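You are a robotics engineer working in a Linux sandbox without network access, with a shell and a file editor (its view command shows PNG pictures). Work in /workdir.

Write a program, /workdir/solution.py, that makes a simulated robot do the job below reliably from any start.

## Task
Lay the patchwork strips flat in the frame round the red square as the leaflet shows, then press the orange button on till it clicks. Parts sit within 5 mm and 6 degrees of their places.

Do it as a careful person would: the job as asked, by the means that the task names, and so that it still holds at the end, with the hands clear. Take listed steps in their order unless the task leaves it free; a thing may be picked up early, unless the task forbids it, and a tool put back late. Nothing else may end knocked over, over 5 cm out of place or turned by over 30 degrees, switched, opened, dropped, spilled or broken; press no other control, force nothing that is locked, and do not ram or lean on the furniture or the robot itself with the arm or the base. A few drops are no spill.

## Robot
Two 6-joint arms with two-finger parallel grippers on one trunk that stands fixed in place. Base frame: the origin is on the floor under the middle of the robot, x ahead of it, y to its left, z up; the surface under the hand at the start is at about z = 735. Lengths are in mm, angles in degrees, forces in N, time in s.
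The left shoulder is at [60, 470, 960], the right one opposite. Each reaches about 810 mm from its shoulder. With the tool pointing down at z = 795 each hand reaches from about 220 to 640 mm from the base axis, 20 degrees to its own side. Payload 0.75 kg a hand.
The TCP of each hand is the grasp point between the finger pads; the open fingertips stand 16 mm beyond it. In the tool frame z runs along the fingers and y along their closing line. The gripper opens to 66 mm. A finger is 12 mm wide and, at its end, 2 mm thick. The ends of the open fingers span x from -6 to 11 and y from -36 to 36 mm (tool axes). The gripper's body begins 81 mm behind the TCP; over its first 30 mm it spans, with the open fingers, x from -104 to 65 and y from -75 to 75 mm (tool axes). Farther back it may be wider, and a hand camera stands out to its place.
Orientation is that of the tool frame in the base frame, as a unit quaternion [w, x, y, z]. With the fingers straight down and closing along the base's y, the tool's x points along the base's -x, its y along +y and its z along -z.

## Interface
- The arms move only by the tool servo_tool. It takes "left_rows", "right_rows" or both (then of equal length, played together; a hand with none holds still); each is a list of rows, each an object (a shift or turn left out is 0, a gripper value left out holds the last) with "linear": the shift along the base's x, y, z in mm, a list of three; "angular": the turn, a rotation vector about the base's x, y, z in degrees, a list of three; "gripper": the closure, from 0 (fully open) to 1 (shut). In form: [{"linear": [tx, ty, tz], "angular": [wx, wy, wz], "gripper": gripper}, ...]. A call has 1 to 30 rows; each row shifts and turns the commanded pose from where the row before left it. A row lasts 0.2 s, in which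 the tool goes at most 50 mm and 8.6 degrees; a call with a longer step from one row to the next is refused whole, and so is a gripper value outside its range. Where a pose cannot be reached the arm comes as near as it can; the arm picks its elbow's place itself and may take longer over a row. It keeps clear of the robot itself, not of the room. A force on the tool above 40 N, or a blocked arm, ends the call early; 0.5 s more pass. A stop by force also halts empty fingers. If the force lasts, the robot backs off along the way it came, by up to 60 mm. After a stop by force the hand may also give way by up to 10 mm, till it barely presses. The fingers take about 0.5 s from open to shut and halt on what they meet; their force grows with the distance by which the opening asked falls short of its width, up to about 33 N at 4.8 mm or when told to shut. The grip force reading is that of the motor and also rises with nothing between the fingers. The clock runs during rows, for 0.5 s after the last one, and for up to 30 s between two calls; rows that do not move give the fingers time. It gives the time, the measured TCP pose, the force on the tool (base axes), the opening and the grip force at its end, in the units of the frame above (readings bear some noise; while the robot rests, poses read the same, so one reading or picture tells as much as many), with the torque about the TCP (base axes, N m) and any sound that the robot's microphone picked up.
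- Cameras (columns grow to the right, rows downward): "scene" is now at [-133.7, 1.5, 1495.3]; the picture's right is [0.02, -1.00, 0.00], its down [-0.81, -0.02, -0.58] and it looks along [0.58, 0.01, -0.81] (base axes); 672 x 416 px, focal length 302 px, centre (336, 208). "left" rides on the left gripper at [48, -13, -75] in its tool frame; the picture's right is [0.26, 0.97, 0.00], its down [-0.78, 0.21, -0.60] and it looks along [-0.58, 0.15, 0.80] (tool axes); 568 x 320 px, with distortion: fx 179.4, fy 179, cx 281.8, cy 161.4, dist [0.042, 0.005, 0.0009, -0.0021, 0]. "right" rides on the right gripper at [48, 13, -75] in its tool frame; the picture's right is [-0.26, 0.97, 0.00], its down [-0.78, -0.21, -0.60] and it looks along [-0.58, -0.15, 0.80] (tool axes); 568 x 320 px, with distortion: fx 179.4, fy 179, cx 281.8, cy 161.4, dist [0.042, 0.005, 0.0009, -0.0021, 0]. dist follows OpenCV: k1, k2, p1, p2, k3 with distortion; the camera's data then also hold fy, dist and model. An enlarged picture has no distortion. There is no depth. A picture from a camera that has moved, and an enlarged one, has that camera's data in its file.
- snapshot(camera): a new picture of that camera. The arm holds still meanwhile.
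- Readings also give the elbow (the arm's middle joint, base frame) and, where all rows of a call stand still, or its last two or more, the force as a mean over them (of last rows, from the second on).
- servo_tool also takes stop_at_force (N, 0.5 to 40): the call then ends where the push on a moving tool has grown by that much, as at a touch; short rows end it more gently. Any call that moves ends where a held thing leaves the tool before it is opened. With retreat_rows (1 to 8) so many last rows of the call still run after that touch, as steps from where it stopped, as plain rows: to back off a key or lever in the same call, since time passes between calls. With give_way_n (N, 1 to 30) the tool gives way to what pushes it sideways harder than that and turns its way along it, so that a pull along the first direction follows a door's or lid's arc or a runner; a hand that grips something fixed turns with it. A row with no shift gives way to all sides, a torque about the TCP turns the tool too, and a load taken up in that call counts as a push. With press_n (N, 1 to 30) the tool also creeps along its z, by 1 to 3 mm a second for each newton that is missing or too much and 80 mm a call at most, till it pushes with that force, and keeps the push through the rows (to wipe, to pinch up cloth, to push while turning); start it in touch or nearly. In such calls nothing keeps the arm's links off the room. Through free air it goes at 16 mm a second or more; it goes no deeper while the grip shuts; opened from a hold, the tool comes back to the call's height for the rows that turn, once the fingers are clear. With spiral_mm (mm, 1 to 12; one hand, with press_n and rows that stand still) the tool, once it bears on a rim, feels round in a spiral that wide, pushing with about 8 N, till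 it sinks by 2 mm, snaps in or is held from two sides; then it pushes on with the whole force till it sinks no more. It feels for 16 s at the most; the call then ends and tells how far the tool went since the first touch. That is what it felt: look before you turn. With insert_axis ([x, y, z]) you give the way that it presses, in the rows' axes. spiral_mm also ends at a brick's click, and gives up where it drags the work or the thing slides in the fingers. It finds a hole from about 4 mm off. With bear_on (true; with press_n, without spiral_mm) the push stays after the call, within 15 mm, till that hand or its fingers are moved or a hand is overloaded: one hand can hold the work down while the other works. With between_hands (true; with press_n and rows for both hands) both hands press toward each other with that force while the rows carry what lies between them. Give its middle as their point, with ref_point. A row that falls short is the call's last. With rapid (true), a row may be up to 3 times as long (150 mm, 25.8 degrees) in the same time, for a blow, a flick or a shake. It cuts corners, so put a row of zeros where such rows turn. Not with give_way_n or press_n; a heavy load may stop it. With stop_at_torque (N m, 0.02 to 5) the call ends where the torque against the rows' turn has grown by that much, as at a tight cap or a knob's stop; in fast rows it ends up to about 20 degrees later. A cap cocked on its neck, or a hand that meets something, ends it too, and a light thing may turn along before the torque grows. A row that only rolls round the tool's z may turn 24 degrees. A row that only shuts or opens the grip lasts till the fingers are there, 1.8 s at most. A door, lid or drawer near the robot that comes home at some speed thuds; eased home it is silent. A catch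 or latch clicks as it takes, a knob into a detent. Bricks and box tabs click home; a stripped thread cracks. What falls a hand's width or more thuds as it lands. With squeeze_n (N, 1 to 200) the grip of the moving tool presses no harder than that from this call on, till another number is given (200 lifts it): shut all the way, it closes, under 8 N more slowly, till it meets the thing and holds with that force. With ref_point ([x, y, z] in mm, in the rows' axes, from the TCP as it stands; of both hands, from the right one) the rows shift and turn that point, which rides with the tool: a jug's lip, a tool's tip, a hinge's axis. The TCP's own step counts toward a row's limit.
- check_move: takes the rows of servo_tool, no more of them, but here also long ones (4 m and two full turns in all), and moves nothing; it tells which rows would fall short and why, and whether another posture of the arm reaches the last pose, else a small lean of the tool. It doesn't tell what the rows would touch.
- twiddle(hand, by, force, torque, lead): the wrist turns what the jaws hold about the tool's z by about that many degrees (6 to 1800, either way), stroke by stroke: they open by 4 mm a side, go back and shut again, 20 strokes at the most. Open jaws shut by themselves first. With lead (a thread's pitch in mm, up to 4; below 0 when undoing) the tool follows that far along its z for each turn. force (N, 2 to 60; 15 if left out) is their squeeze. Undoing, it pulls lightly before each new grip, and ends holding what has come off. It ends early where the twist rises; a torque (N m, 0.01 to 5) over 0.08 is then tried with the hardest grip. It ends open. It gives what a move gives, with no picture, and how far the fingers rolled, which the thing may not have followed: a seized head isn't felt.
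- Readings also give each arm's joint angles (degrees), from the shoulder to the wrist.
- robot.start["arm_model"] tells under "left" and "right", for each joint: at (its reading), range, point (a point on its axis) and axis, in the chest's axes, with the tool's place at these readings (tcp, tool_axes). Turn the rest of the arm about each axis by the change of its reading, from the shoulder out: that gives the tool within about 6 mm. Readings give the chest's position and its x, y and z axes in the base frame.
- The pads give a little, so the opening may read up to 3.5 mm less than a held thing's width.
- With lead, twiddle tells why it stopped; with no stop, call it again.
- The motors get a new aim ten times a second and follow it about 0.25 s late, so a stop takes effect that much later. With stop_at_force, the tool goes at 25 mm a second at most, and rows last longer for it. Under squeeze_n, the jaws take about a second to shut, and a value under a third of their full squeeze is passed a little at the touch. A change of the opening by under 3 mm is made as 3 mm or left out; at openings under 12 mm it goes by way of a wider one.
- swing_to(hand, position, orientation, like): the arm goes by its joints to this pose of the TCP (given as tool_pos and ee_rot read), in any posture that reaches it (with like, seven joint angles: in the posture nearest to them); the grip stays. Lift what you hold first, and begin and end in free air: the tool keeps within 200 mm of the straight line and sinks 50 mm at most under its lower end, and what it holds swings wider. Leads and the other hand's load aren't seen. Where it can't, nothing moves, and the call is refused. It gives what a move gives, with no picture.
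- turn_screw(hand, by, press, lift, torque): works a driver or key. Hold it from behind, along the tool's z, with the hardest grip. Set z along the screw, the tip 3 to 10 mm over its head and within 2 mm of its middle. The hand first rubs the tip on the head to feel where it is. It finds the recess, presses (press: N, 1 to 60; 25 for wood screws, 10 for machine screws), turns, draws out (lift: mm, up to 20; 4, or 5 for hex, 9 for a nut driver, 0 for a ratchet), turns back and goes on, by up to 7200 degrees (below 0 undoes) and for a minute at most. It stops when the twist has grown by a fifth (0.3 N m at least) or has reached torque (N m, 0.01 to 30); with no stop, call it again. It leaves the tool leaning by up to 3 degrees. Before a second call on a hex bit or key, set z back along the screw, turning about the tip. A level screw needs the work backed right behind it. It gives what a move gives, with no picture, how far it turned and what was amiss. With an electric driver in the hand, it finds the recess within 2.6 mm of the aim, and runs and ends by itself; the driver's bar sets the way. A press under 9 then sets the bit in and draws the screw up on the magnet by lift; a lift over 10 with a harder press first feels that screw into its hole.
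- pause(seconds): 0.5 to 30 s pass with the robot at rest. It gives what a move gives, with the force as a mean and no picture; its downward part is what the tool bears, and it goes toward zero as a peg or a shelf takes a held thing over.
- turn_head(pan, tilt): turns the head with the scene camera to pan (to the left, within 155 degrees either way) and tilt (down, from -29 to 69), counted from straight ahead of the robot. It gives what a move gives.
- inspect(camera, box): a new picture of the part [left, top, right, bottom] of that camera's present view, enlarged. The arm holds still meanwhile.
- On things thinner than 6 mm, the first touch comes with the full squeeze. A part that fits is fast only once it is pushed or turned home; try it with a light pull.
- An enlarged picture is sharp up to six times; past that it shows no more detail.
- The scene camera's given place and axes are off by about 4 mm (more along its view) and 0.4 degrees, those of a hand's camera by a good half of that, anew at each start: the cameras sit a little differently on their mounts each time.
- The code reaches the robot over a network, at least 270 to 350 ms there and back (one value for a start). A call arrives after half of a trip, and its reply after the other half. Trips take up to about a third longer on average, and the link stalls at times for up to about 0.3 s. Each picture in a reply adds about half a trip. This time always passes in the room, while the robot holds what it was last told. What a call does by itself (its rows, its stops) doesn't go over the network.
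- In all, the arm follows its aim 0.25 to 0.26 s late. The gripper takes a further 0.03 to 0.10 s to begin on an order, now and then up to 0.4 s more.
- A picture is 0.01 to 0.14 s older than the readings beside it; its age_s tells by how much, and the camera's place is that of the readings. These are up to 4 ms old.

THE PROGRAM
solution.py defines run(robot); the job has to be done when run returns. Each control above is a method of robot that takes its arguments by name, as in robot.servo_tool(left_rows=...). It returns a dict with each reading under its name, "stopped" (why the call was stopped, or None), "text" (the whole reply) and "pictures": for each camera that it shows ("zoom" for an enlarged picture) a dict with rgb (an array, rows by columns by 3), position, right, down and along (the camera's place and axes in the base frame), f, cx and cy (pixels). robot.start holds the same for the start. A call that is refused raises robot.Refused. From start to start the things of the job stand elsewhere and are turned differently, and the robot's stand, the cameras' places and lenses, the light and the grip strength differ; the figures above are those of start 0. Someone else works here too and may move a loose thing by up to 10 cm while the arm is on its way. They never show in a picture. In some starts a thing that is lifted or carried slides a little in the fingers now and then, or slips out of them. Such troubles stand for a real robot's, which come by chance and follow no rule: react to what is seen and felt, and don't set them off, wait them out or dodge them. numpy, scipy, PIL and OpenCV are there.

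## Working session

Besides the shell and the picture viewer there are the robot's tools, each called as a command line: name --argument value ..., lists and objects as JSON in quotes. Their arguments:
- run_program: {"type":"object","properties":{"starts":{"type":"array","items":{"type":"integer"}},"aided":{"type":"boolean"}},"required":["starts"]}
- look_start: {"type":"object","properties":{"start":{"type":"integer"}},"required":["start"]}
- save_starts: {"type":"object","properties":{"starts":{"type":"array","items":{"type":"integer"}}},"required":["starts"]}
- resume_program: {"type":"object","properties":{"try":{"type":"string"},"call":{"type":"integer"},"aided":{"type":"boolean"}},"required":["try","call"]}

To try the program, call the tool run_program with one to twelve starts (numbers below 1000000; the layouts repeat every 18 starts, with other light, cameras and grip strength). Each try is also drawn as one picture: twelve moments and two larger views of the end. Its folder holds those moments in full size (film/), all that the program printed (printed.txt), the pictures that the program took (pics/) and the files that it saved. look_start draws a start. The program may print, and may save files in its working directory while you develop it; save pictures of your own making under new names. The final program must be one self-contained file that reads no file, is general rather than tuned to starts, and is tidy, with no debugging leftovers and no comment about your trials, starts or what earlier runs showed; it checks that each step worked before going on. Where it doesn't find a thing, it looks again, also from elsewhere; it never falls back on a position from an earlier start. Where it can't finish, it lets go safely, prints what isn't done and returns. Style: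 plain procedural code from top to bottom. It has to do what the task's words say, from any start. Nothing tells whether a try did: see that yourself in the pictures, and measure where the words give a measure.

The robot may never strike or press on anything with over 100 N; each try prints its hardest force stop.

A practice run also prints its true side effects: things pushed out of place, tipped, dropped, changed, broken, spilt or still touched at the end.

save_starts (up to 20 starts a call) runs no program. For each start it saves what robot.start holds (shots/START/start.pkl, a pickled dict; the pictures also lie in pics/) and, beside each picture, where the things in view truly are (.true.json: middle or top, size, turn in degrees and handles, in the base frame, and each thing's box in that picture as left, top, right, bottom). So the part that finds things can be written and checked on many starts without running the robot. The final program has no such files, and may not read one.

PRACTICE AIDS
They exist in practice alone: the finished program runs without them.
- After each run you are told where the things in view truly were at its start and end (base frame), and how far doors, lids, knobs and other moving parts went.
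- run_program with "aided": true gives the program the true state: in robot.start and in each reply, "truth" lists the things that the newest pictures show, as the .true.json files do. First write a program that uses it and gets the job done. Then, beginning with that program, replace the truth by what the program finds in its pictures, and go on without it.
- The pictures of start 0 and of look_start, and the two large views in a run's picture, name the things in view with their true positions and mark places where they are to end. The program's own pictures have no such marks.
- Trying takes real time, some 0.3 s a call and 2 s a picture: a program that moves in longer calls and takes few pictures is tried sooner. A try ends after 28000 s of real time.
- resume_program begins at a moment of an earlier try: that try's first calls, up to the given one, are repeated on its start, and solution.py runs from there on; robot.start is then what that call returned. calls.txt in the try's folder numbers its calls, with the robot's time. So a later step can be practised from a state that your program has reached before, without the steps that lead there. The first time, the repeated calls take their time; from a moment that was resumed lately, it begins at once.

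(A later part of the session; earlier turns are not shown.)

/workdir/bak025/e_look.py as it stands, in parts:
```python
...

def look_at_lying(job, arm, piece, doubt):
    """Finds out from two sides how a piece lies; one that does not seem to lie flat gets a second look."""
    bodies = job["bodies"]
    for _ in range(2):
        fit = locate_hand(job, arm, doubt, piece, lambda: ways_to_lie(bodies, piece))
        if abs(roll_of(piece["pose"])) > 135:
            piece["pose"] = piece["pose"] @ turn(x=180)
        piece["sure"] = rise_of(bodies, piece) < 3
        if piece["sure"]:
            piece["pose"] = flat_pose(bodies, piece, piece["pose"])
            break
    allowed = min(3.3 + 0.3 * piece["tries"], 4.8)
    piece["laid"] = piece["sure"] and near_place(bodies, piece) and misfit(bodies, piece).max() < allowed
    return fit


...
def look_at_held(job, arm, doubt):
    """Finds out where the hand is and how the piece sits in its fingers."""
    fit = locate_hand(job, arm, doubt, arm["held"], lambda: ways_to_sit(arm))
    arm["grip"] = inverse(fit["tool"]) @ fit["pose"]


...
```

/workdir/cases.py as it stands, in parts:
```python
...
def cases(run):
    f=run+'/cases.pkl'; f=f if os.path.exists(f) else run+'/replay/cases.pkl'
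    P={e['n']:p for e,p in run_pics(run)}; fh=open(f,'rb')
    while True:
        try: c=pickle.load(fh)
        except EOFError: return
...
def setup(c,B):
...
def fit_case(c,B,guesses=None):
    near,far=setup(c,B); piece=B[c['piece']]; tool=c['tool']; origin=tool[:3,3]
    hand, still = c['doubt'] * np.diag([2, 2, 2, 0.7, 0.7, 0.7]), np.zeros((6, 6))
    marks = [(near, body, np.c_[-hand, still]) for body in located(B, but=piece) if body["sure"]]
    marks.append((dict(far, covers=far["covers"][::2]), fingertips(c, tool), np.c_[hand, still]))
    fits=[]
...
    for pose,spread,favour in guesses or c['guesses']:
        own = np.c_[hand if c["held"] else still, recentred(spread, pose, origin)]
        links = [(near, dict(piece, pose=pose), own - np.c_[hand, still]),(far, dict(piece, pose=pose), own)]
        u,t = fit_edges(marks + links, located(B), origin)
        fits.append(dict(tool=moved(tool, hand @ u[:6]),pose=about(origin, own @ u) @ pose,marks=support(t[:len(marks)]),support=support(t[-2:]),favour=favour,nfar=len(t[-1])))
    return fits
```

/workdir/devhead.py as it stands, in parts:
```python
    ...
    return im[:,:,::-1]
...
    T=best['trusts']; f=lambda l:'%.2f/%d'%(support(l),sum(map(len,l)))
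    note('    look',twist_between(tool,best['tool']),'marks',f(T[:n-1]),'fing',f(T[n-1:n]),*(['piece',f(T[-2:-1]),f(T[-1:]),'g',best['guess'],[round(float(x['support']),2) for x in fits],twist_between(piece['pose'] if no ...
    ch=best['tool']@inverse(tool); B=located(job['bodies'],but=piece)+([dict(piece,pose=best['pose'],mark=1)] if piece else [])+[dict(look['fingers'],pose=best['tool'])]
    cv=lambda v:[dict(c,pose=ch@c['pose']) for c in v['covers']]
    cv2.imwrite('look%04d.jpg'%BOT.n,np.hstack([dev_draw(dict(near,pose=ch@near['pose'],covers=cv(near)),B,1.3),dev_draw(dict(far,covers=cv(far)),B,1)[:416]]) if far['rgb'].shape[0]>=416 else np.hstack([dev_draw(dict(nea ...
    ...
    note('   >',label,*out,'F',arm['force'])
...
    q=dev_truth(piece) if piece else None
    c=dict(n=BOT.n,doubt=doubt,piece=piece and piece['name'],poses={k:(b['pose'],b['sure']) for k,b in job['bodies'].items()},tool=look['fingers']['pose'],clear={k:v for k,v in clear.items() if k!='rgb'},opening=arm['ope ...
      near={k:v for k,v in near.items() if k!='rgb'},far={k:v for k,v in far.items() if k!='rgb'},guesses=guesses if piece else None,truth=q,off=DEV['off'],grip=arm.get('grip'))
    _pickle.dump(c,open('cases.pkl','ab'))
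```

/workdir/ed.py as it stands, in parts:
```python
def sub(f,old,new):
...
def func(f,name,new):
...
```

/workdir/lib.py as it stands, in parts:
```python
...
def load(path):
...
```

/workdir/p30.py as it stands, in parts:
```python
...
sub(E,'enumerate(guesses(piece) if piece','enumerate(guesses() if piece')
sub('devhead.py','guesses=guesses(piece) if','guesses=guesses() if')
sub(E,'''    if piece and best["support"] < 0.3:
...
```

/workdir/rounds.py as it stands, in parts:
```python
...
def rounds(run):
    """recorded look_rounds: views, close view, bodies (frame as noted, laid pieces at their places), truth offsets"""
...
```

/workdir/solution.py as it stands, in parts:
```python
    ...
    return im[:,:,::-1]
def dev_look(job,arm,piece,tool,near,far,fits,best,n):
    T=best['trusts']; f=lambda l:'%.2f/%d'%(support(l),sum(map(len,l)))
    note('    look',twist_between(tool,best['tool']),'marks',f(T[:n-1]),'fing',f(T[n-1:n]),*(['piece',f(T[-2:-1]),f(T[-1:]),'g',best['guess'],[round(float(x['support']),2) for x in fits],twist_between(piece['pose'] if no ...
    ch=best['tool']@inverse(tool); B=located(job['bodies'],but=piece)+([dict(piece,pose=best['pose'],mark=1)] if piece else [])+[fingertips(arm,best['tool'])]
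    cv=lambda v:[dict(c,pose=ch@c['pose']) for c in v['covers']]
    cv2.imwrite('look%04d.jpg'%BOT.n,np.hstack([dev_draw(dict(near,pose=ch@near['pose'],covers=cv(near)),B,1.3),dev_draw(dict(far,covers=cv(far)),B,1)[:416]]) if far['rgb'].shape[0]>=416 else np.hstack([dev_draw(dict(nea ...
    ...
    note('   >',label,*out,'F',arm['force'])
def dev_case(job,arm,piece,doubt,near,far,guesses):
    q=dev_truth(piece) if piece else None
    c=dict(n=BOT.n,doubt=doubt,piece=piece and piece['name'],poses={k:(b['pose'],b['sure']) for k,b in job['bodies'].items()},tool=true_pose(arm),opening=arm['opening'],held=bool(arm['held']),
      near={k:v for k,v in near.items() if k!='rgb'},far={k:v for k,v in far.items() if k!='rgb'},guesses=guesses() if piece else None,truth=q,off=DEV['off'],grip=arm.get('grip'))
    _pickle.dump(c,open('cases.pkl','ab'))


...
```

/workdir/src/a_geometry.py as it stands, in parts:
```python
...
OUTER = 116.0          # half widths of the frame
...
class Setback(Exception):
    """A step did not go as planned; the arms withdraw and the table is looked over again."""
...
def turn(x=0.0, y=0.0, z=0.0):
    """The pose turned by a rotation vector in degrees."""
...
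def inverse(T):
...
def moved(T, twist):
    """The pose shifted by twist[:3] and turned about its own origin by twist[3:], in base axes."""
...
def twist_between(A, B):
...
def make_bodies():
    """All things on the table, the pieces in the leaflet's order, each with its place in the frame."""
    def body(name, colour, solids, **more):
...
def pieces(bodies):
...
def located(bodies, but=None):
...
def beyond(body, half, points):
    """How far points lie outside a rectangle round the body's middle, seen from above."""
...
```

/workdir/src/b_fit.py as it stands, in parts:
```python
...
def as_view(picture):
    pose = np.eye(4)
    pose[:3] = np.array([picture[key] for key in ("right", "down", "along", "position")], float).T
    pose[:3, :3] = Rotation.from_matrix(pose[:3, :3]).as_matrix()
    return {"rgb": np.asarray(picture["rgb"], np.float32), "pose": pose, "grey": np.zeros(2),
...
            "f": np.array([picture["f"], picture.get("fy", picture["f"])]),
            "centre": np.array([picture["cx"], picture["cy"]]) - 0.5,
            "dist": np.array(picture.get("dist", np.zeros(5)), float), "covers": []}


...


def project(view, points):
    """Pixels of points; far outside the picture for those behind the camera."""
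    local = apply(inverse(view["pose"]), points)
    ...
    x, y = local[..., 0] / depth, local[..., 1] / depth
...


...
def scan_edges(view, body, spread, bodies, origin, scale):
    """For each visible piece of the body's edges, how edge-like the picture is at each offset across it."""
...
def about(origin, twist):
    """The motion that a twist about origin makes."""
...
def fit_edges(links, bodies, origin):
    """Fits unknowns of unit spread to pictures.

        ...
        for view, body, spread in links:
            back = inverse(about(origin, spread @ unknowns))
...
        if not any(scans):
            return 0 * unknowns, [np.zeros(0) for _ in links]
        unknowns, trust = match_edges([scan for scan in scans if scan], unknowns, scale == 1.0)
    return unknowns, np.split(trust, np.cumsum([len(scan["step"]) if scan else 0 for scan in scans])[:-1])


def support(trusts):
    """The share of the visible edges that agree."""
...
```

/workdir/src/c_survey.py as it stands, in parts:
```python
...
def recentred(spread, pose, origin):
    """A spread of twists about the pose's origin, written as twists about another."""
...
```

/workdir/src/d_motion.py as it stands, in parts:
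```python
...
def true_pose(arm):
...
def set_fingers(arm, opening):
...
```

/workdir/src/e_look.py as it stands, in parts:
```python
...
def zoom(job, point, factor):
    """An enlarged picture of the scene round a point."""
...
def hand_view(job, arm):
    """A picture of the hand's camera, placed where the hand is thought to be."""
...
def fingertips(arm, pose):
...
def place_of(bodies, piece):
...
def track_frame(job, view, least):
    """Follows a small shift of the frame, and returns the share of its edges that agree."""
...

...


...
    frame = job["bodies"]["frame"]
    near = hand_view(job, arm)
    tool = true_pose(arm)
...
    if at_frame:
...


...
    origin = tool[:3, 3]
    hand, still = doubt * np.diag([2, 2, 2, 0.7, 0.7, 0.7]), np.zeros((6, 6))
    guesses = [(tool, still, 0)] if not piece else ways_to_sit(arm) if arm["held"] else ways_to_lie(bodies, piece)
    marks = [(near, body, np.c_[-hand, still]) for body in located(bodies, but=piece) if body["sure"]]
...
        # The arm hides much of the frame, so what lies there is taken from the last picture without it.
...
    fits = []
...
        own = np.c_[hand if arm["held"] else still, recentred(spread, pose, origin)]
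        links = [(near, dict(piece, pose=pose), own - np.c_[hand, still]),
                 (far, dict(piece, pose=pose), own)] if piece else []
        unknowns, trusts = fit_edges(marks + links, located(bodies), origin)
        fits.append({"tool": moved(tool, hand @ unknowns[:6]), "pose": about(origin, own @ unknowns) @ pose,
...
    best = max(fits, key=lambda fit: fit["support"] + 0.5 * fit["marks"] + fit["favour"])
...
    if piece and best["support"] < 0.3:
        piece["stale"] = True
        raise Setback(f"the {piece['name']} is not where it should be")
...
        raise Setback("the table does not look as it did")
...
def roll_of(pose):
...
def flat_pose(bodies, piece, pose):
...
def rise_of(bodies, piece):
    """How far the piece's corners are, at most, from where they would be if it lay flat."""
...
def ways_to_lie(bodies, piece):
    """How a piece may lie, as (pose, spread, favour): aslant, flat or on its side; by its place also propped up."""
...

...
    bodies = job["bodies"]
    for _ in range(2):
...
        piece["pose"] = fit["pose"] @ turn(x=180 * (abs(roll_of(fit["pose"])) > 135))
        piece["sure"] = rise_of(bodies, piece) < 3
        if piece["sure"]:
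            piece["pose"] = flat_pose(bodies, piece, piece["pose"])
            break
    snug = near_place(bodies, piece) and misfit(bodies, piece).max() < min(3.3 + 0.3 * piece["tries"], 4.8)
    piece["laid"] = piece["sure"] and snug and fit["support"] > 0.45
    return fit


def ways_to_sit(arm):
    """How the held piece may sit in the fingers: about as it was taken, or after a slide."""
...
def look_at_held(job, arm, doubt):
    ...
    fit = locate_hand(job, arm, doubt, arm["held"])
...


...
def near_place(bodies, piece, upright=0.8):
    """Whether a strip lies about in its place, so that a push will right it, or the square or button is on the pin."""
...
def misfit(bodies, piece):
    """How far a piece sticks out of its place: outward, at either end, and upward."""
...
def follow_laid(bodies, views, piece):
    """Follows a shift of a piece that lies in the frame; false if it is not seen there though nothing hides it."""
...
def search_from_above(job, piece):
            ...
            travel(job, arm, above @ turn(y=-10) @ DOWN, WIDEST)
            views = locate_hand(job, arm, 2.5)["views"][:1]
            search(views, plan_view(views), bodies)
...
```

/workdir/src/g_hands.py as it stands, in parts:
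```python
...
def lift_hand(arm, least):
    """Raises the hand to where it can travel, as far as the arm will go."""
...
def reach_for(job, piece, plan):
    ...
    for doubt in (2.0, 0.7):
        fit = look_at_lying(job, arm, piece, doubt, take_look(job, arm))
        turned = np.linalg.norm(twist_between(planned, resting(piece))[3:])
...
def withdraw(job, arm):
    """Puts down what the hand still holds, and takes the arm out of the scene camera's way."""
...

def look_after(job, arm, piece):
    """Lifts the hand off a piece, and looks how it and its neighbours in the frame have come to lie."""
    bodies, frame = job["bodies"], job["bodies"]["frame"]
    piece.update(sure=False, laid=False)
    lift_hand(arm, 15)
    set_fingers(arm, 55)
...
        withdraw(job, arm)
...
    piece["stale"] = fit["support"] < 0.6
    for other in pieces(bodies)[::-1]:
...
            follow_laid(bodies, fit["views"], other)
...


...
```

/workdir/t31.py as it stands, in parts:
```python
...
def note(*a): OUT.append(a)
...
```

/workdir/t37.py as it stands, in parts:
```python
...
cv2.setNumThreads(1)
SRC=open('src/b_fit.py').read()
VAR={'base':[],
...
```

```bash
cd /workdir && python3 - <<'E'
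from ed import *
f='src/e_look.py'
func(f,'look_at_work','')
func(f,'locate_hand','''def take_look(job, arm):
    """Pictures from the hand's camera and of the hand from the scene camera."""
    frame = job["bodies"]["frame"]
    near = hand_view(job, arm)
    tool = true_pose(arm)
    at_frame = beyond(frame, OUTER, tool[:3, 3]) < 15
    far = zoom(job, frame["pose"][:3, 3] + 20 * Z if at_frame else tool[:3, 3] - 25 * Z, 4.8)
    if at_frame:
        track_frame(job, far, 0.78 * rigour(job) * frame["usual support"])
    return {"near": near, "far": far, "read": arm["read"], "fingers": fingertips(arm, tool)}


def locate_hand(job, arm, doubt, piece=None, look=None):
    """Finds out where the hand truly is, and with it a piece that it holds or is near."""
    bodies, look = job["bodies"], look or take_look(job, arm)
    near, far, tool = look["near"], look["far"], look["fingers"]["pose"]
    origin = tool[:3, 3]
    hand, still = doubt * np.diag([2, 2, 2, 0.7, 0.7, 0.7]), np.zeros((6, 6))
    guesses = [(tool, still, 0)] if not piece else ways_to_sit(arm) if arm["held"] else ways_to_lie(bodies, piece)
    marks = [(near, body, np.c_[-hand, still]) for body in located(bodies, but=piece) if body["sure"]]
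    marks.append((dict(far, covers=far["covers"][::2]), look["fingers"], np.c_[hand, still]))
    if piece and not arm["held"] and near_place(bodies, piece, -1):
        # The arm hides much of the frame, so what lies there is taken from the last picture without it.
        far = job["close"]
    dev_case(job, arm, piece, doubt, look, far, guesses)  # dev
    fits = []
    for pose, spread, favour in guesses:
        own = np.c_[hand if arm["held"] else still, recentred(spread, pose, origin)]
        links = [(near, dict(piece, pose=pose), own - np.c_[hand, still]),
                 (far, dict(piece, pose=pose), own)] if piece else []
        unknowns, trusts = fit_edges(marks + links, located(bodies), origin)
        fits.append({"tool": moved(tool, hand @ unknowns[:6]), "pose": about(origin, own @ unknowns) @ pose,
                     "marks": support(trusts[:len(marks)]), "support": support(trusts[-2:]), "favour": favour})
        fits[-1].update(trusts=trusts, guess=len(fits) - 1)  # dev
    best = max(fits, key=lambda fit: fit["support"] + 0.5 * fit["marks"] + fit["favour"])
    dev_look(job, arm, piece, look, far, fits, best, len(marks))  # dev
    if piece and best["support"] < 0.3:
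        piece["stale"] = True
        raise Setback(f"the {piece['name']} is not where it should be")
    if best["marks"] < 0.6 * rigour(job) * arm["usual support"]:
        raise Setback("the table does not look as it did")
    arm["sightings"].append((look["read"], twist_between(look["read"], best["tool"])))
    return dict(best, views=[moved_view(near, best["tool"] @ inverse(tool)), far])
''')
sub(f,'def take_look(job, arm):','''def rigour(job):
    """A factor on how well pictures must agree: when setback follows setback, it is the view that is poor."""
    return 0.9 ** max(job["setbacks"] - 1, 0)


def take_look(job, arm):''')
func(f,'look_at_lying','')
func(f,'note_lying','''def look_at_lying(job, arm, piece, doubt, look):
    """Finds out from two sides how a piece lies; one that does not seem to lie flat is fitted once more."""
    bodies = job["bodies"]
    for _ in range(2):
        fit = locate_hand(job, arm, doubt, piece, look)
        piece["pose"] = fit["pose"] @ turn(x=180 * (abs(roll_of(fit["pose"])) > 135))
        piece["sure"] = rise_of(bodies, piece) < 3
        if piece["sure"]:
            piece["pose"] = flat_pose(bodies, piece, piece["pose"])
            break
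    snug = near_place(bodies, piece) and misfit(bodies, piece).max() < min(3.3 + 0.3 * piece["tries"], 4.8)
    piece["laid"] = piece["sure"] and snug and fit["support"] > 0.45
    return fit
''')
sub(f,'''    arm["grip"] = inverse(fit["tool"]) @ fit["pose"]
''','''    arm["held"]["pose"], arm["grip"] = fit["pose"], inverse(fit["tool"]) @ fit["pose"]
''')
sub(f,'views = [locate_hand(job, arm, 2.5)["view"]]','views = locate_hand(job, arm, 2.5)["views"][:1]')
f='src/b_fit.py'
sub(f,'''            back = inverse(about(origin, spread @ unknowns))
            covers = [dict(cover, pose=back @ cover["pose"]) for cover in view["covers"]]
            scans.append(scan_edges(dict(view, pose=back @ view["pose"], covers=covers), body, spread,
                                    bodies, origin, scale))
''','''            back = inverse(about(origin, spread @ unknowns))
            scans.append(scan_edges(moved_view(view, back), body, spread, bodies, origin, scale))
''')
sub(f,'def project(view, points):','''def moved_view(view, motion):
    covers = [dict(cover, pose=motion @ cover["pose"]) for cover in view["covers"]]
    return dict(view, pose=motion @ view["pose"], covers=covers)


def project(view, points):''')
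f='src/g_hands.py'
func(f,'look_after','''def look_after(job, arm, piece):
    """Lifts the hand off a piece, and looks how it and its neighbours in the frame have come to lie."""
    bodies, frame = job["bodies"], job["bodies"]["frame"]
    piece.update(sure=False, laid=False)
    lift_hand(arm, 15)
    set_fingers(arm, 55)
    look, at_place = take_look(job, arm), near_place(bodies, piece, -1)
    if at_place:
        withdraw(job, arm)
        job["close"] = zoom(job, frame["pose"][:3, 3], 5.2)
        track_frame(job, job["close"], 0.85 * frame["usual support"])
    fit = look_at_lying(job, arm, piece, 0.7, look)
    piece["stale"] = fit["support"] < 0.6
    for other in pieces(bodies)[::-1]:
        if at_place and other is not piece and near_place(bodies, other):
            follow_laid(bodies, fit["views"], other)
    note("AFTER", piece["name"], piece["laid"], misfit(bodies, piece) if at_place else piece["sure"], fit["support"])  # dev
''')
sub(f,'look_at_lying(job, arm, piece, doubt)','look_at_lying(job, arm, piece, doubt, take_look(job, arm))')
# dev helpers
f='devhead.py'
sub(f,"def dev_look(job,arm,piece,tool,near,far,fits,best,n):\n","def dev_look(job,arm,piece,look,far,fits,best,n):\n    near=look['near']; tool=look['fingers']['pose']\n")
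sub(f,"[fingertips(arm,best['tool'])]","[dict(look['fingers'],pose=best['tool'])]")
sub(f,"def dev_case(job,arm,piece,doubt,near,far,guesses):\n","def dev_case(job,arm,piece,doubt,look,clear,guesses):\n    near,far=look['near'],look['far']\n")
sub(f,"tool=true_pose(arm),opening","tool=look['fingers']['pose'],clear={k:v for k,v in clear.items() if k!='rgb'},opening")
sub(f,"guesses=guesses() if piece","guesses=guesses if piece")
sub('src/b_fit.py','''    return {"rgb": np.asarray(picture["rgb"], np.float32), "pose": pose, "grey": np.zeros(2),
''','''    return {"rgb": np.asarray(picture["rgb"], np.float32), "pose": pose, "grey": np.zeros(2),
            "n": BOT.n if "BOT" in globals() else 0,  # dev
''')
f='cases.py'
sub(f,"c['files']=P[c['n']-1],P[c['n']]; c['run']=run; yield c","c['files']=(P[c['near']['n']],P[c['far']['n']],P[c['clear']['n']]) if 'clear' in c else (P[c['n']-1],P[c['n']]); c['run']=run; yield c")
sub(f,"    fits=[]\n","    fits=[]\n    if 'clear' in c: far=dict(c['clear'],rgb=load(c['files'][2])['rgb'].astype(np.float32))\n")
E
cat > t41.py <<'E'
import os
os.environ['OMP_NUM_THREADS']=os.environ['OPENBLAS_NUM_THREADS']='1'
from rounds import *
import dev
cv2.setNumThreads(1); W=[]; dev.note=dev.dev_case=lambda *a:None; dev.dev_err=lambda *a:''; n=0; M=[]
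dev.dev_look=lambda job,arm,piece,look,far,fits,best,n:W.append((100*np.array([f['support'] for f in fits])).astype(int))
for run in sys.argv[1:]:
    after={int(l.split()[0]) for l in open(run+'/notes.txt') if ' AFTER ' in l or 'lies other' in l}; R={r['n']:r for r in rounds(run)}
    for c in cases(run):
        if c['n'] not in after or c['n']+5 not in R: continue
        B=make_bodies(); near,far=setup(c,B); p=B[c['piece']]
        if not near_place(B,p,-1): continue
        p['pose']=place_of(B,p); p['sure']=False
        job=dict(bodies=B,arms=[],close=R[c['n']+5]['close'](),setbacks=0); W.clear()
        try:
            track_frame(job,job['close'],.6)
            fit=look_at_lying(job,{'held':None,'usual support':0,'sightings':[]},p,.7,dict(near=near,far=far,read=c['tool'],fingers=fingertips(c,c['tool'])))
        except Setback: continue
        n+=1; t=c['truth']; tilt=min(t['tilt'],180-t['tilt']) if t else 0; est=np.degrees(np.arccos(min(1,abs(p['pose'][2,2]))))
        e=(p['pose'][:3,3]-t['centre']-c['off']) if t else 0*X
        bad=p['sure']!=(tilt<2) or abs(est-tilt)>12 or len(W)>1 and tilt<2 or abs(e).max()>3.5 or fit['support']<.62
        if bad or tilt>=2: print('BAD' if bad else 'ok ',run[9:],c['n'],c['piece'][:10],'true',tilt if t else '?','est %.0f'%est,p['sure'],e.round(),W[0],W[-1] if bad and len(W)>1 else '',flush=True)
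print(n)
E
(timeout 570 python3 t41.py runs/025_start{7,8,2,9,16} > o1.txt 2>&1 &); timeout 570 python3 t41.py runs/025_start{12,13,14,5,10,17} > o2.txt 2>&1; sleep 5; cat o1.txt o2.txt | sed 's/  */ /g' | cut -c1-150
```

```text
ok start7 451 yellow 100 true 51 est 52 False [-1. 0. 1.] [60 60 55 51 59 54 77 63] 
ok start7 461 yellow 100 true 51 est 51 False [-1. 0. 1.] [67 55 56 48 53 54 82 53] 
ok start7 840 cream 180 true 2 est 0 False [ 0. -1. -0.] [88 67 54 47 74 63] 
ok start8 398 yellow 100 true 11 est 9 False [-1. 1. -1.] [76 73 73 70 66 78 40 43] 
BAD start8 452 cream 80 m true 0 est 82 False [-19. 2. 0.] [65 67 47 45 28 30 37 26] [74 69 48 55 26 29 36 43]
BAD start8 480 cream 80 m true 0 est 0 True [-19. 3. 0.] [51 57 37 39 30 31 42 37] [64 68 48 45 34 34 44 21]
BAD start8 904 green 200 true ? est 2 False [0. 0. 0.] [92 65 82 62 91 83] [93 70 84 64 93 84]
BAD start16 711 green 200 true ? est 2 False [0. 0. 0.] [87 62 78 60 88 81] [91 68 79 64 91 81]
BAD start16 731 green 200 true ? est 2 False [0. 0. 0.] [91 83 75 60 90 74] [91 50 75 59 90 74]
113
ok start12 797 cream 180 true 2 est 2 False [-1. -1. -0.] [93 67 82 64 80 91] 
BAD start13 622 cream 180 true 0 est 2 False [-0. 0. 4.] [77 56 73 58 82 80] [82 65 75 65 81 81]
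ok start14 591 yellow 100 true 12 est 9 False [-0. -1. -2.] [78 74 74 71 73 80 46 40] 
ok start14 606 yellow 100 true 12 est 9 False [ 1. -1. -2.] [76 68 66 52 58 77 43 44] 
ok start14 626 yellow 100 true 11 est 9 False [-1. -1. -1.] [79 73 66 63 72 81 44 47] 
BAD start5 869 green 200 true ? est 2 False [0. 0. 0.] [78 64 70 46 78 69] [79 70 70 62 79 70]
BAD start10 598 cream 80 m true 0 est 0 True [0. 9. 0.] [84 71 82 43 32 31 54 45] 
BAD start10 638 cream 80 m true 0 est 0 True [ 1. 16. 0.] [78 64 75 32 28 18 48 36] 
BAD start10 1105 green 200 true ? est 0 True [0. 0. 0.] [69 64 55 54 60 58] [65 51 56 55 61 59]
BAD start17 676 cream 180 true 0 est 0 True [-0. 1. 0.] [81 70 78 67 85 79] [84 68 82 70 85 79]
BAD start17 736 green 200 true ? est 2 False [0. 0. 0.] [93 74 78 72 91 83] [93 76 78 71 91 82]
BAD start17 756 green 200 true ? est 2 False [0. 0. 0.] [93 66 79 62 91 72] [93 69 78 61 91 73]
126
```

```bash
cd /workdir && wc src/* && cat src/h_task.py
```

```text
  230  1229  9311 src/a_geometry.py
  202  1370 10554 src/b_fit.py
  252  1789 13846 src/c_survey.py
  258  1704 12916 src/d_motion.py
  340  2130 17312 src/e_look.py
  164  1361  9986 src/f_plan.py
  327  1966 15884 src/g_hands.py
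   87   405  3545 src/h_task.py
 1860 11954 93354 total

# ---------------------------------------------------------------- the job

MOST_TRIES = 16        # for any one piece, and for the frame
FARTHEST = "yellow 160 mm strip"


def in_place(bodies, piece):
    pinned = piece["turns"] > 2 and bodies["orange button"]["clicked"]
    return pinned or piece["laid"] and near_place(bodies, piece) and misfit(bodies, piece).max() < 5


def try_once_more(body):
    body["tries"] += 1
    return body["tries"] <= MOST_TRIES


def next_step(job):
    """Does what the table, as last seen, calls for; false when the job is done or cannot be done."""
    bodies, frame, button = job["bodies"], job["bodies"]["frame"], job["bodies"]["orange button"]
    todo = [piece for piece in pieces(bodies) if not in_place(bodies, piece)]
    begun = any(near_place(bodies, piece) for piece in pieces(bodies))
    goal = frame_goal(bodies)
    draw = (inverse(goal) @ frame["pose"])[0, 3]
    if draw < (40 if begun else 20) or in_place(bodies, bodies[FARTHEST]) or frame["tries"] >= MOST_TRIES / 2:
        goal, draw = frame["pose"], 0
    space = lane(frame["pose"], goal)
    in_way = [piece for piece in todo[0 if draw else 1:] if piece["pose"] is not None and not near_place(bodies, piece)
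              and clearance(corners_of(piece, piece["pose"]), [space]).min() < (6 if draw else -8)]
    askew = [piece for piece in todo if near_place(bodies, piece) and piece["turns"] == 2]
    back = (inverse(frame["pose"]) @ job.get("frame's place", frame["pose"]))[0, 3]
    body = (in_way or [frame] * bool(draw) or askew[::-1] or todo or [frame if button["clicked"] else button])[0]
    if not try_once_more(body):
        return False
    if in_way:
        move_piece(job, body, goal, [space])
    elif draw:
        job.setdefault("frame's place", frame["pose"])
        slide_frame(job, -draw)
    elif askew and (body["sure"] or body["ring"] == len(RINGS)) and body["tries"] % 6:
        push_home(job, body)
    elif todo and body["pose"] is None:
        body["tries"] += 3
        search_from_above(job, body)
    elif todo:
        move_piece(job, body, goal, [])
    elif not button["clicked"]:
        press_home(job, button)
    elif back > 15:
        slide_frame(job, back)
    else:
        return False
    return True


def run(robot):
    arms = [make_arm(robot, "left", 1), make_arm(robot, "right", -1)]
    job = {"robot": robot, "bodies": make_bodies(), "arms": arms}
    bodies = job["bodies"]
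    DEV["job"] = job  # dev
    busy, setbacks = True, 0
    while busy and setbacks < 15:
        try:
            if bodies["leaflet"]["pose"] is None:
                for arm in arms:
                    follow(arm, line(arm["read"], parking_pose(arm), 40))
                first_look(job)
            for arm in arms:
                withdraw(job, arm)
            look_round(job)
            for arm in arms:
                if not arm["sightings"]:
                    calibrate(job, arm)
                    withdraw(job, arm)
            busy, setbacks = next_step(job), 0
        except (Setback, robot.Refused) as setback:
            print("Looking again:", setback)
            note("SETBACK", setback)  # dev
            setbacks += 1

    left = [piece["name"] for piece in pieces(bodies) if not in_place(bodies, piece)]
    if left:
        print("Not done. Not in place:", ", ".join(left))
    elif not bodies["orange button"]["clicked"]:
        print("Not done: the button has not clicked.")
    else:
        print("Done: the strips lie in the frame and the button has clicked on.")
```

```bash
cd /workdir && cat src/f_plan.py
```

```text
# ---------------------------------------------------------------- choosing grips and resting spots

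HIGH_GRIP = 7.0        # a strip is laid held this far down its sides, so the fingers stay above its neighbours
DEEP_GRIP = 11.5
REGRIP = 3.5           # what it costs to set a piece down on the way, against awkward grips
TIPPED = 40.0          # a strip let go at this roll falls flat
WORK_X = 410.0         # how far ahead both hands reach all of the frame
OVERHANG = 28.0        # by which the frame may stand out over the mat's edge


def grips_on(piece):
    """Ways to hold a piece: tool poses in its axes, whether they are fit for laying it, and their costs."""
    length, _, thick = piece["size"]
    strip = piece["turns"] == 2
    grips = []
    for depth in (HIGH_GRIP, DEEP_GRIP) if strip else (min(DEEP_GRIP, thick - 3.5),):
        room = min(length / 2 - 12, 36 if depth == HIGH_GRIP else 72) * strip
        for lean in range(-35, 50, 7):
            pose = turn(y=-lean) @ DOWN
            pads = apply(pose, [3, 0, TIP - 3])[0]
            lowest = apply(pose, finger_points(0, [0]))[..., 2].min()
            for along in np.unique(np.clip(np.arange(-72, 73, 12), -room, room)):
                cost = 0.5 * (lean / 25) ** 2 + 0.5 * (along / 28) ** 2 + lean / 100
                cost = 4 * cost if not strip else 0.6 * cost - 0.3 if depth == DEEP_GRIP else cost
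                for yaw in np.arange(0, 360, 360 / piece["turns"]):
                    grips.append((turn(z=yaw) @ shift(along - pads, 0, thick / 2 - depth - lowest) @ pose,
                                  depth == HIGH_GRIP or not strip, cost))
    return [np.array(column) for column in zip(*grips)]


def pose_cost(arm, poses, opening=0.0, obstacles=()):
    """How awkward each of an array of tool poses is for the arm, and how tight; infinite if impossible."""
    error = np.mean([twist for _, twist in arm["sightings"]], 0)
    worst = np.maximum(*(strain(arm, shift(z=hover) @ moved(poses, -error)) for hover in (0, 35)))
    possible = worst < 1.15
    cost = np.where(possible, worst ** 2 + 3 * worst ** 6, np.inf)
    if len(obstacles) and possible.any():
        points, bulk = points_at(poses[possible], gripper_points(opening)), gripper_points(opening)[:, 2] < -50
        fixed = [body for body in obstacles if body["name"] in ("mat", "leaflet")]
        room = np.minimum(clearance(points, obstacles), points[..., 2] - TABLE_Z) - 8 * bulk
        tight = (np.maximum(3 - room.min(-1), 0) / 2.5) ** 2
        cost[possible] += np.where(clearance(points[:, bulk], fixed).min(-1) < 8, np.inf, tight)
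    return cost


def opening_for(piece):
    return piece["size"][1] + (13 if piece["sure"] and piece["turns"] == 2 else 18)


def frame_goal(bodies):
    """Where the frame is to be drawn to for the work, as near as the mat allows."""
    frame = bodies["frame"]["pose"]
    room = (inverse(bodies["mat"]["pose"]) @ frame)[0, 3] + MAT[0] / 2 - OUTER + OVERHANG
    return frame @ shift(-np.clip(frame[0, 3] - WORK_X, 0, max(room, 0)))


def lane(start, end):
    """The space that the frame sweeps between two poses."""
    box = corners([-OUTER, -OUTER, -10], [OUTER, OUTER, 40])
    solid = convex(np.r_[apply(start, box), apply(end, box)], shortest=999)
    return {"name": "lane", "pose": np.eye(4), "solids": [solid]}


def spots_on_work(bodies, piece):
    """Poses on top of the laid pieces and clear of the pin, where a piece can go from one hand to the other."""
    top = bodies["frame"]["pose"] @ shift(z=FLOOR + THICK + piece["size"][2] / 2)
    spots = np.array([top @ turn(z=yaw) @ shift(along, aside + piece["size"][1] / 2)
                      for yaw in range(0, 360, 30) for along in (-20, 0, 20) for aside in (15, 35)])
    laid = [other for other in located(bodies, but=piece) if other.get("laid")]
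    return spots[clearance(points_at(spots, corners([-18, -8, -14], [18, 8, -13])), laid).max(1) < 1]


def free_spots(bodies, piece, keep_clear, random):
    """Poses at which the piece could lie flat with room round it, and how unwelcome each is."""
    mat, count = bodies["mat"], 30000
    local = random.uniform([-MAT[0] / 2, -MAT[1] / 2 - 100, 0], [MAT[0] / 2 + 60, MAT[1] / 2 + 100, 0], (count, 3))
    spots = as_poses(np.c_[apply(mat["pose"], local), random.uniform(0, 180, count), np.zeros((count, 2))]) @ DOWN
    half = piece["size"] / 2
    ends = points_at(spots, corners(-half, half)[::2])
    edge = beyond(mat, MAT / 2, ends)
    on_mat, on_table = edge.max(1) < -8, (edge.min(1) > 15) & (edge.max(1) < 110)
    on_mat &= beyond(bodies["frame"], OUTER, spots[:, :3, 3]) > 0
    on_table &= beyond(mat, MAT / 2, spots[:, :3, 3]) > 25
    spots[:, 2, 3] = np.where(on_mat, MAT_Z, TABLE_Z) + half[2]
    brink = apply(inverse(mat["pose"]), ends)[..., 0].min(1) + MAT[0] / 2
    usable = (on_mat | on_table) & (brink > 8)
    spots, cost = spots[usable], (1.0 * on_table + 0.5 * ramp(brink, 50, 0))[usable]
    spine = points_at(spots, np.linspace(-1, 1, int(half[0] / 8) + 1)[:, None] * (half[0] - half[1]) * X)
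    room = clearance(spine, [b for b in located(bodies, but=piece) if b is not mat] + keep_clear).min(1)
    room = np.minimum(room, clearance(spine, [bodies["leaflet"]]).min(1) - 35) - 1.3 * half[1]
    spots, cost = spots[room > 15], (cost + ramp(room, 28, 12))[room > 15]
    # Only spots near the middle are in reach of both hands, so more of those are kept.
    kept = np.argsort((30 + abs(spots[:, 1, 3])) ** 2 * random.random(len(spots)))[:300]
    extra = spots_on_work(bodies, piece) if piece["sure"] and not keep_clear else spots[:0]
    spots, cost = np.r_[spots[kept], extra], np.r_[cost[kept], np.full(len(extra), 1.2)]
    for earlier in piece["rests"]:
        cost += 6 * ramp(np.linalg.norm(spots[:, :3, 3] - earlier, axis=1), 50, 20)
    return spots, cost


def on_side(piece):
    return piece.get("felt on side", piece["turns"] == 2 and abs(roll_of(piece["pose"])) > 50)


def quarter_roll(bodies, piece):
    """For a strip on its side, its roll by which it has tipped away from the mat's nearest edge; else 0."""
    sides = beyond(bodies["mat"], MAT / 2, apply(resting(piece), [Y, -Y]))
    return 0 if not on_side(piece) else -90 if sides[0] > sides[1] else 90


def plan_move(job, piece, frame_pose, keep_clear):
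    """The first move on the best way of a piece to its place; with spaces to keep clear, a move out of them."""
    bodies, arms = job["bodies"], job["arms"]
    others, opening = located(bodies, but=piece), opening_for(piece)
    grips, fit_to_lay, grip_cost = grips_on(piece)
    flips = np.array([turn(z=yaw) for yaw in np.arange(0, 360, 360 / piece["turns"])])[:, None]
    roll = quarter_roll(bodies, piece)
    flat, random = piece["sure"] and not roll, np.random.default_rng(piece["tries"])

    # The fingers may also come down aslant: the piece rolls square to them as they shut.
    slants = np.array([0, -8, 8, -16, 16, -24, 24])
    takes = np.array([turn(x=slant) @ grips for slant in slants])
    take = np.array([pose_cost(arm, resting(piece) @ takes, opening, others) for arm in arms])
    # After tries that failed, chance has a say, so that the same one is not repeated.
    take += (slants[:, None] / 12) ** 2 + grip_cost + 0.5 * max(piece["tries"] - 2, 0) * random.random(take.shape)
    if piece["turns"] == 2:
        take[:, 1 if piece["sure"] or roll else 0:, fit_to_lay] = np.inf
        take[:, :, ~fit_to_lay] += 2 * bool(roll)
    place = frame_pose @ piece["place"]
    lay = np.array([pose_cost(arm, shift(z=5) @ place @ flips @ grips, opening, [bodies["mat"], bodies["leaflet"]])
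                    for arm in arms])
    lay[:, :, ~fit_to_lay | (points_at(grips, gripper_points(0)[48:])[..., 2].min(1) < 22)] = np.inf

    options = []
    direct = take[:, 0] + lay.min(1) + (0 if flat and not keep_clear else np.inf)
    a, g = np.unravel_index(direct.argmin(), direct.shape)
    options.append((direct[a, g], a, g, "frame", piece["place"] @ flips[lay[a, :, g].argmin(), 0]))
    if direct.min() > REGRIP:
        spots, spot_cost = free_spots(bodies, piece, keep_clear, random)
        there = np.array([pose_cost(arm, spots[:, None] @ grips) for arm in arms]) + grip_cost
        onward = lay.min(1)[:, None]
        for _ in range(3):
            rest = spot_cost + REGRIP + (there + onward).min((0, 2))
            down = (there - grip_cost + rest[:, None]).min(1, initial=np.inf)
            down = down.reshape(len(arms), -1, len(flips)).min(2).repeat(len(flips), 1)
            onward = np.minimum(onward, down[:, None])
        rest = np.minimum(rest, 50) + np.linalg.norm(spots[:, :3, 3] - piece["pose"][:3, 3], axis=1) / 400
        tipped = shift(z=4) @ turn(x=TIPPED * np.sign(roll)) if roll else np.eye(4)
        ends = spots[:, None] @ flips[:, 0] @ tipped
        for a, arm in enumerate(arms):
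            chosen = np.argsort(take[a].min(0))[:np.isfinite(take[a].min(0)).sum()]
            tools = ends[:, :, None] @ turn(x=-roll) @ grips[chosen]
            total = take[a].min(0)[chosen] + rest[:, None, None] + np.zeros(tools.shape[:3])
            best = np.unravel_index(np.argsort(total + pose_cost(arm, tools), axis=None)[:1500], total.shape)
            totals = total[best] + pose_cost(arm, tools[best], opening, others)
            options += [(cost, a, chosen[k], "mat", inverse(bodies["mat"]["pose"]) @ ends[n, f])
                        for cost, n, f, k in sorted(zip(totals, *best))[:1]]
    cost, a, g, base, end = min(options, key=lambda option: option[0])
    note("PLAN", piece["name"], arms[a]["name"], base, "cost", cost, "direct", direct.min(), "grip", as_numbers(grips[g])[[0, 3, 4]], "slant", slants[take[a, :, g].argmin()], "roll", roll, (bodies[base]["pose"] @ end)[:2, 3])  # dev
    if np.isinf(cost):
        raise Setback(f"the {piece['name']} is out of reach")
    slant = take[a, :, g].argmin() * (base == "mat")
    return {"arm": arms[a], "take": takes[slant, g], "roll": roll, "base": bodies[base], "end": end}
```

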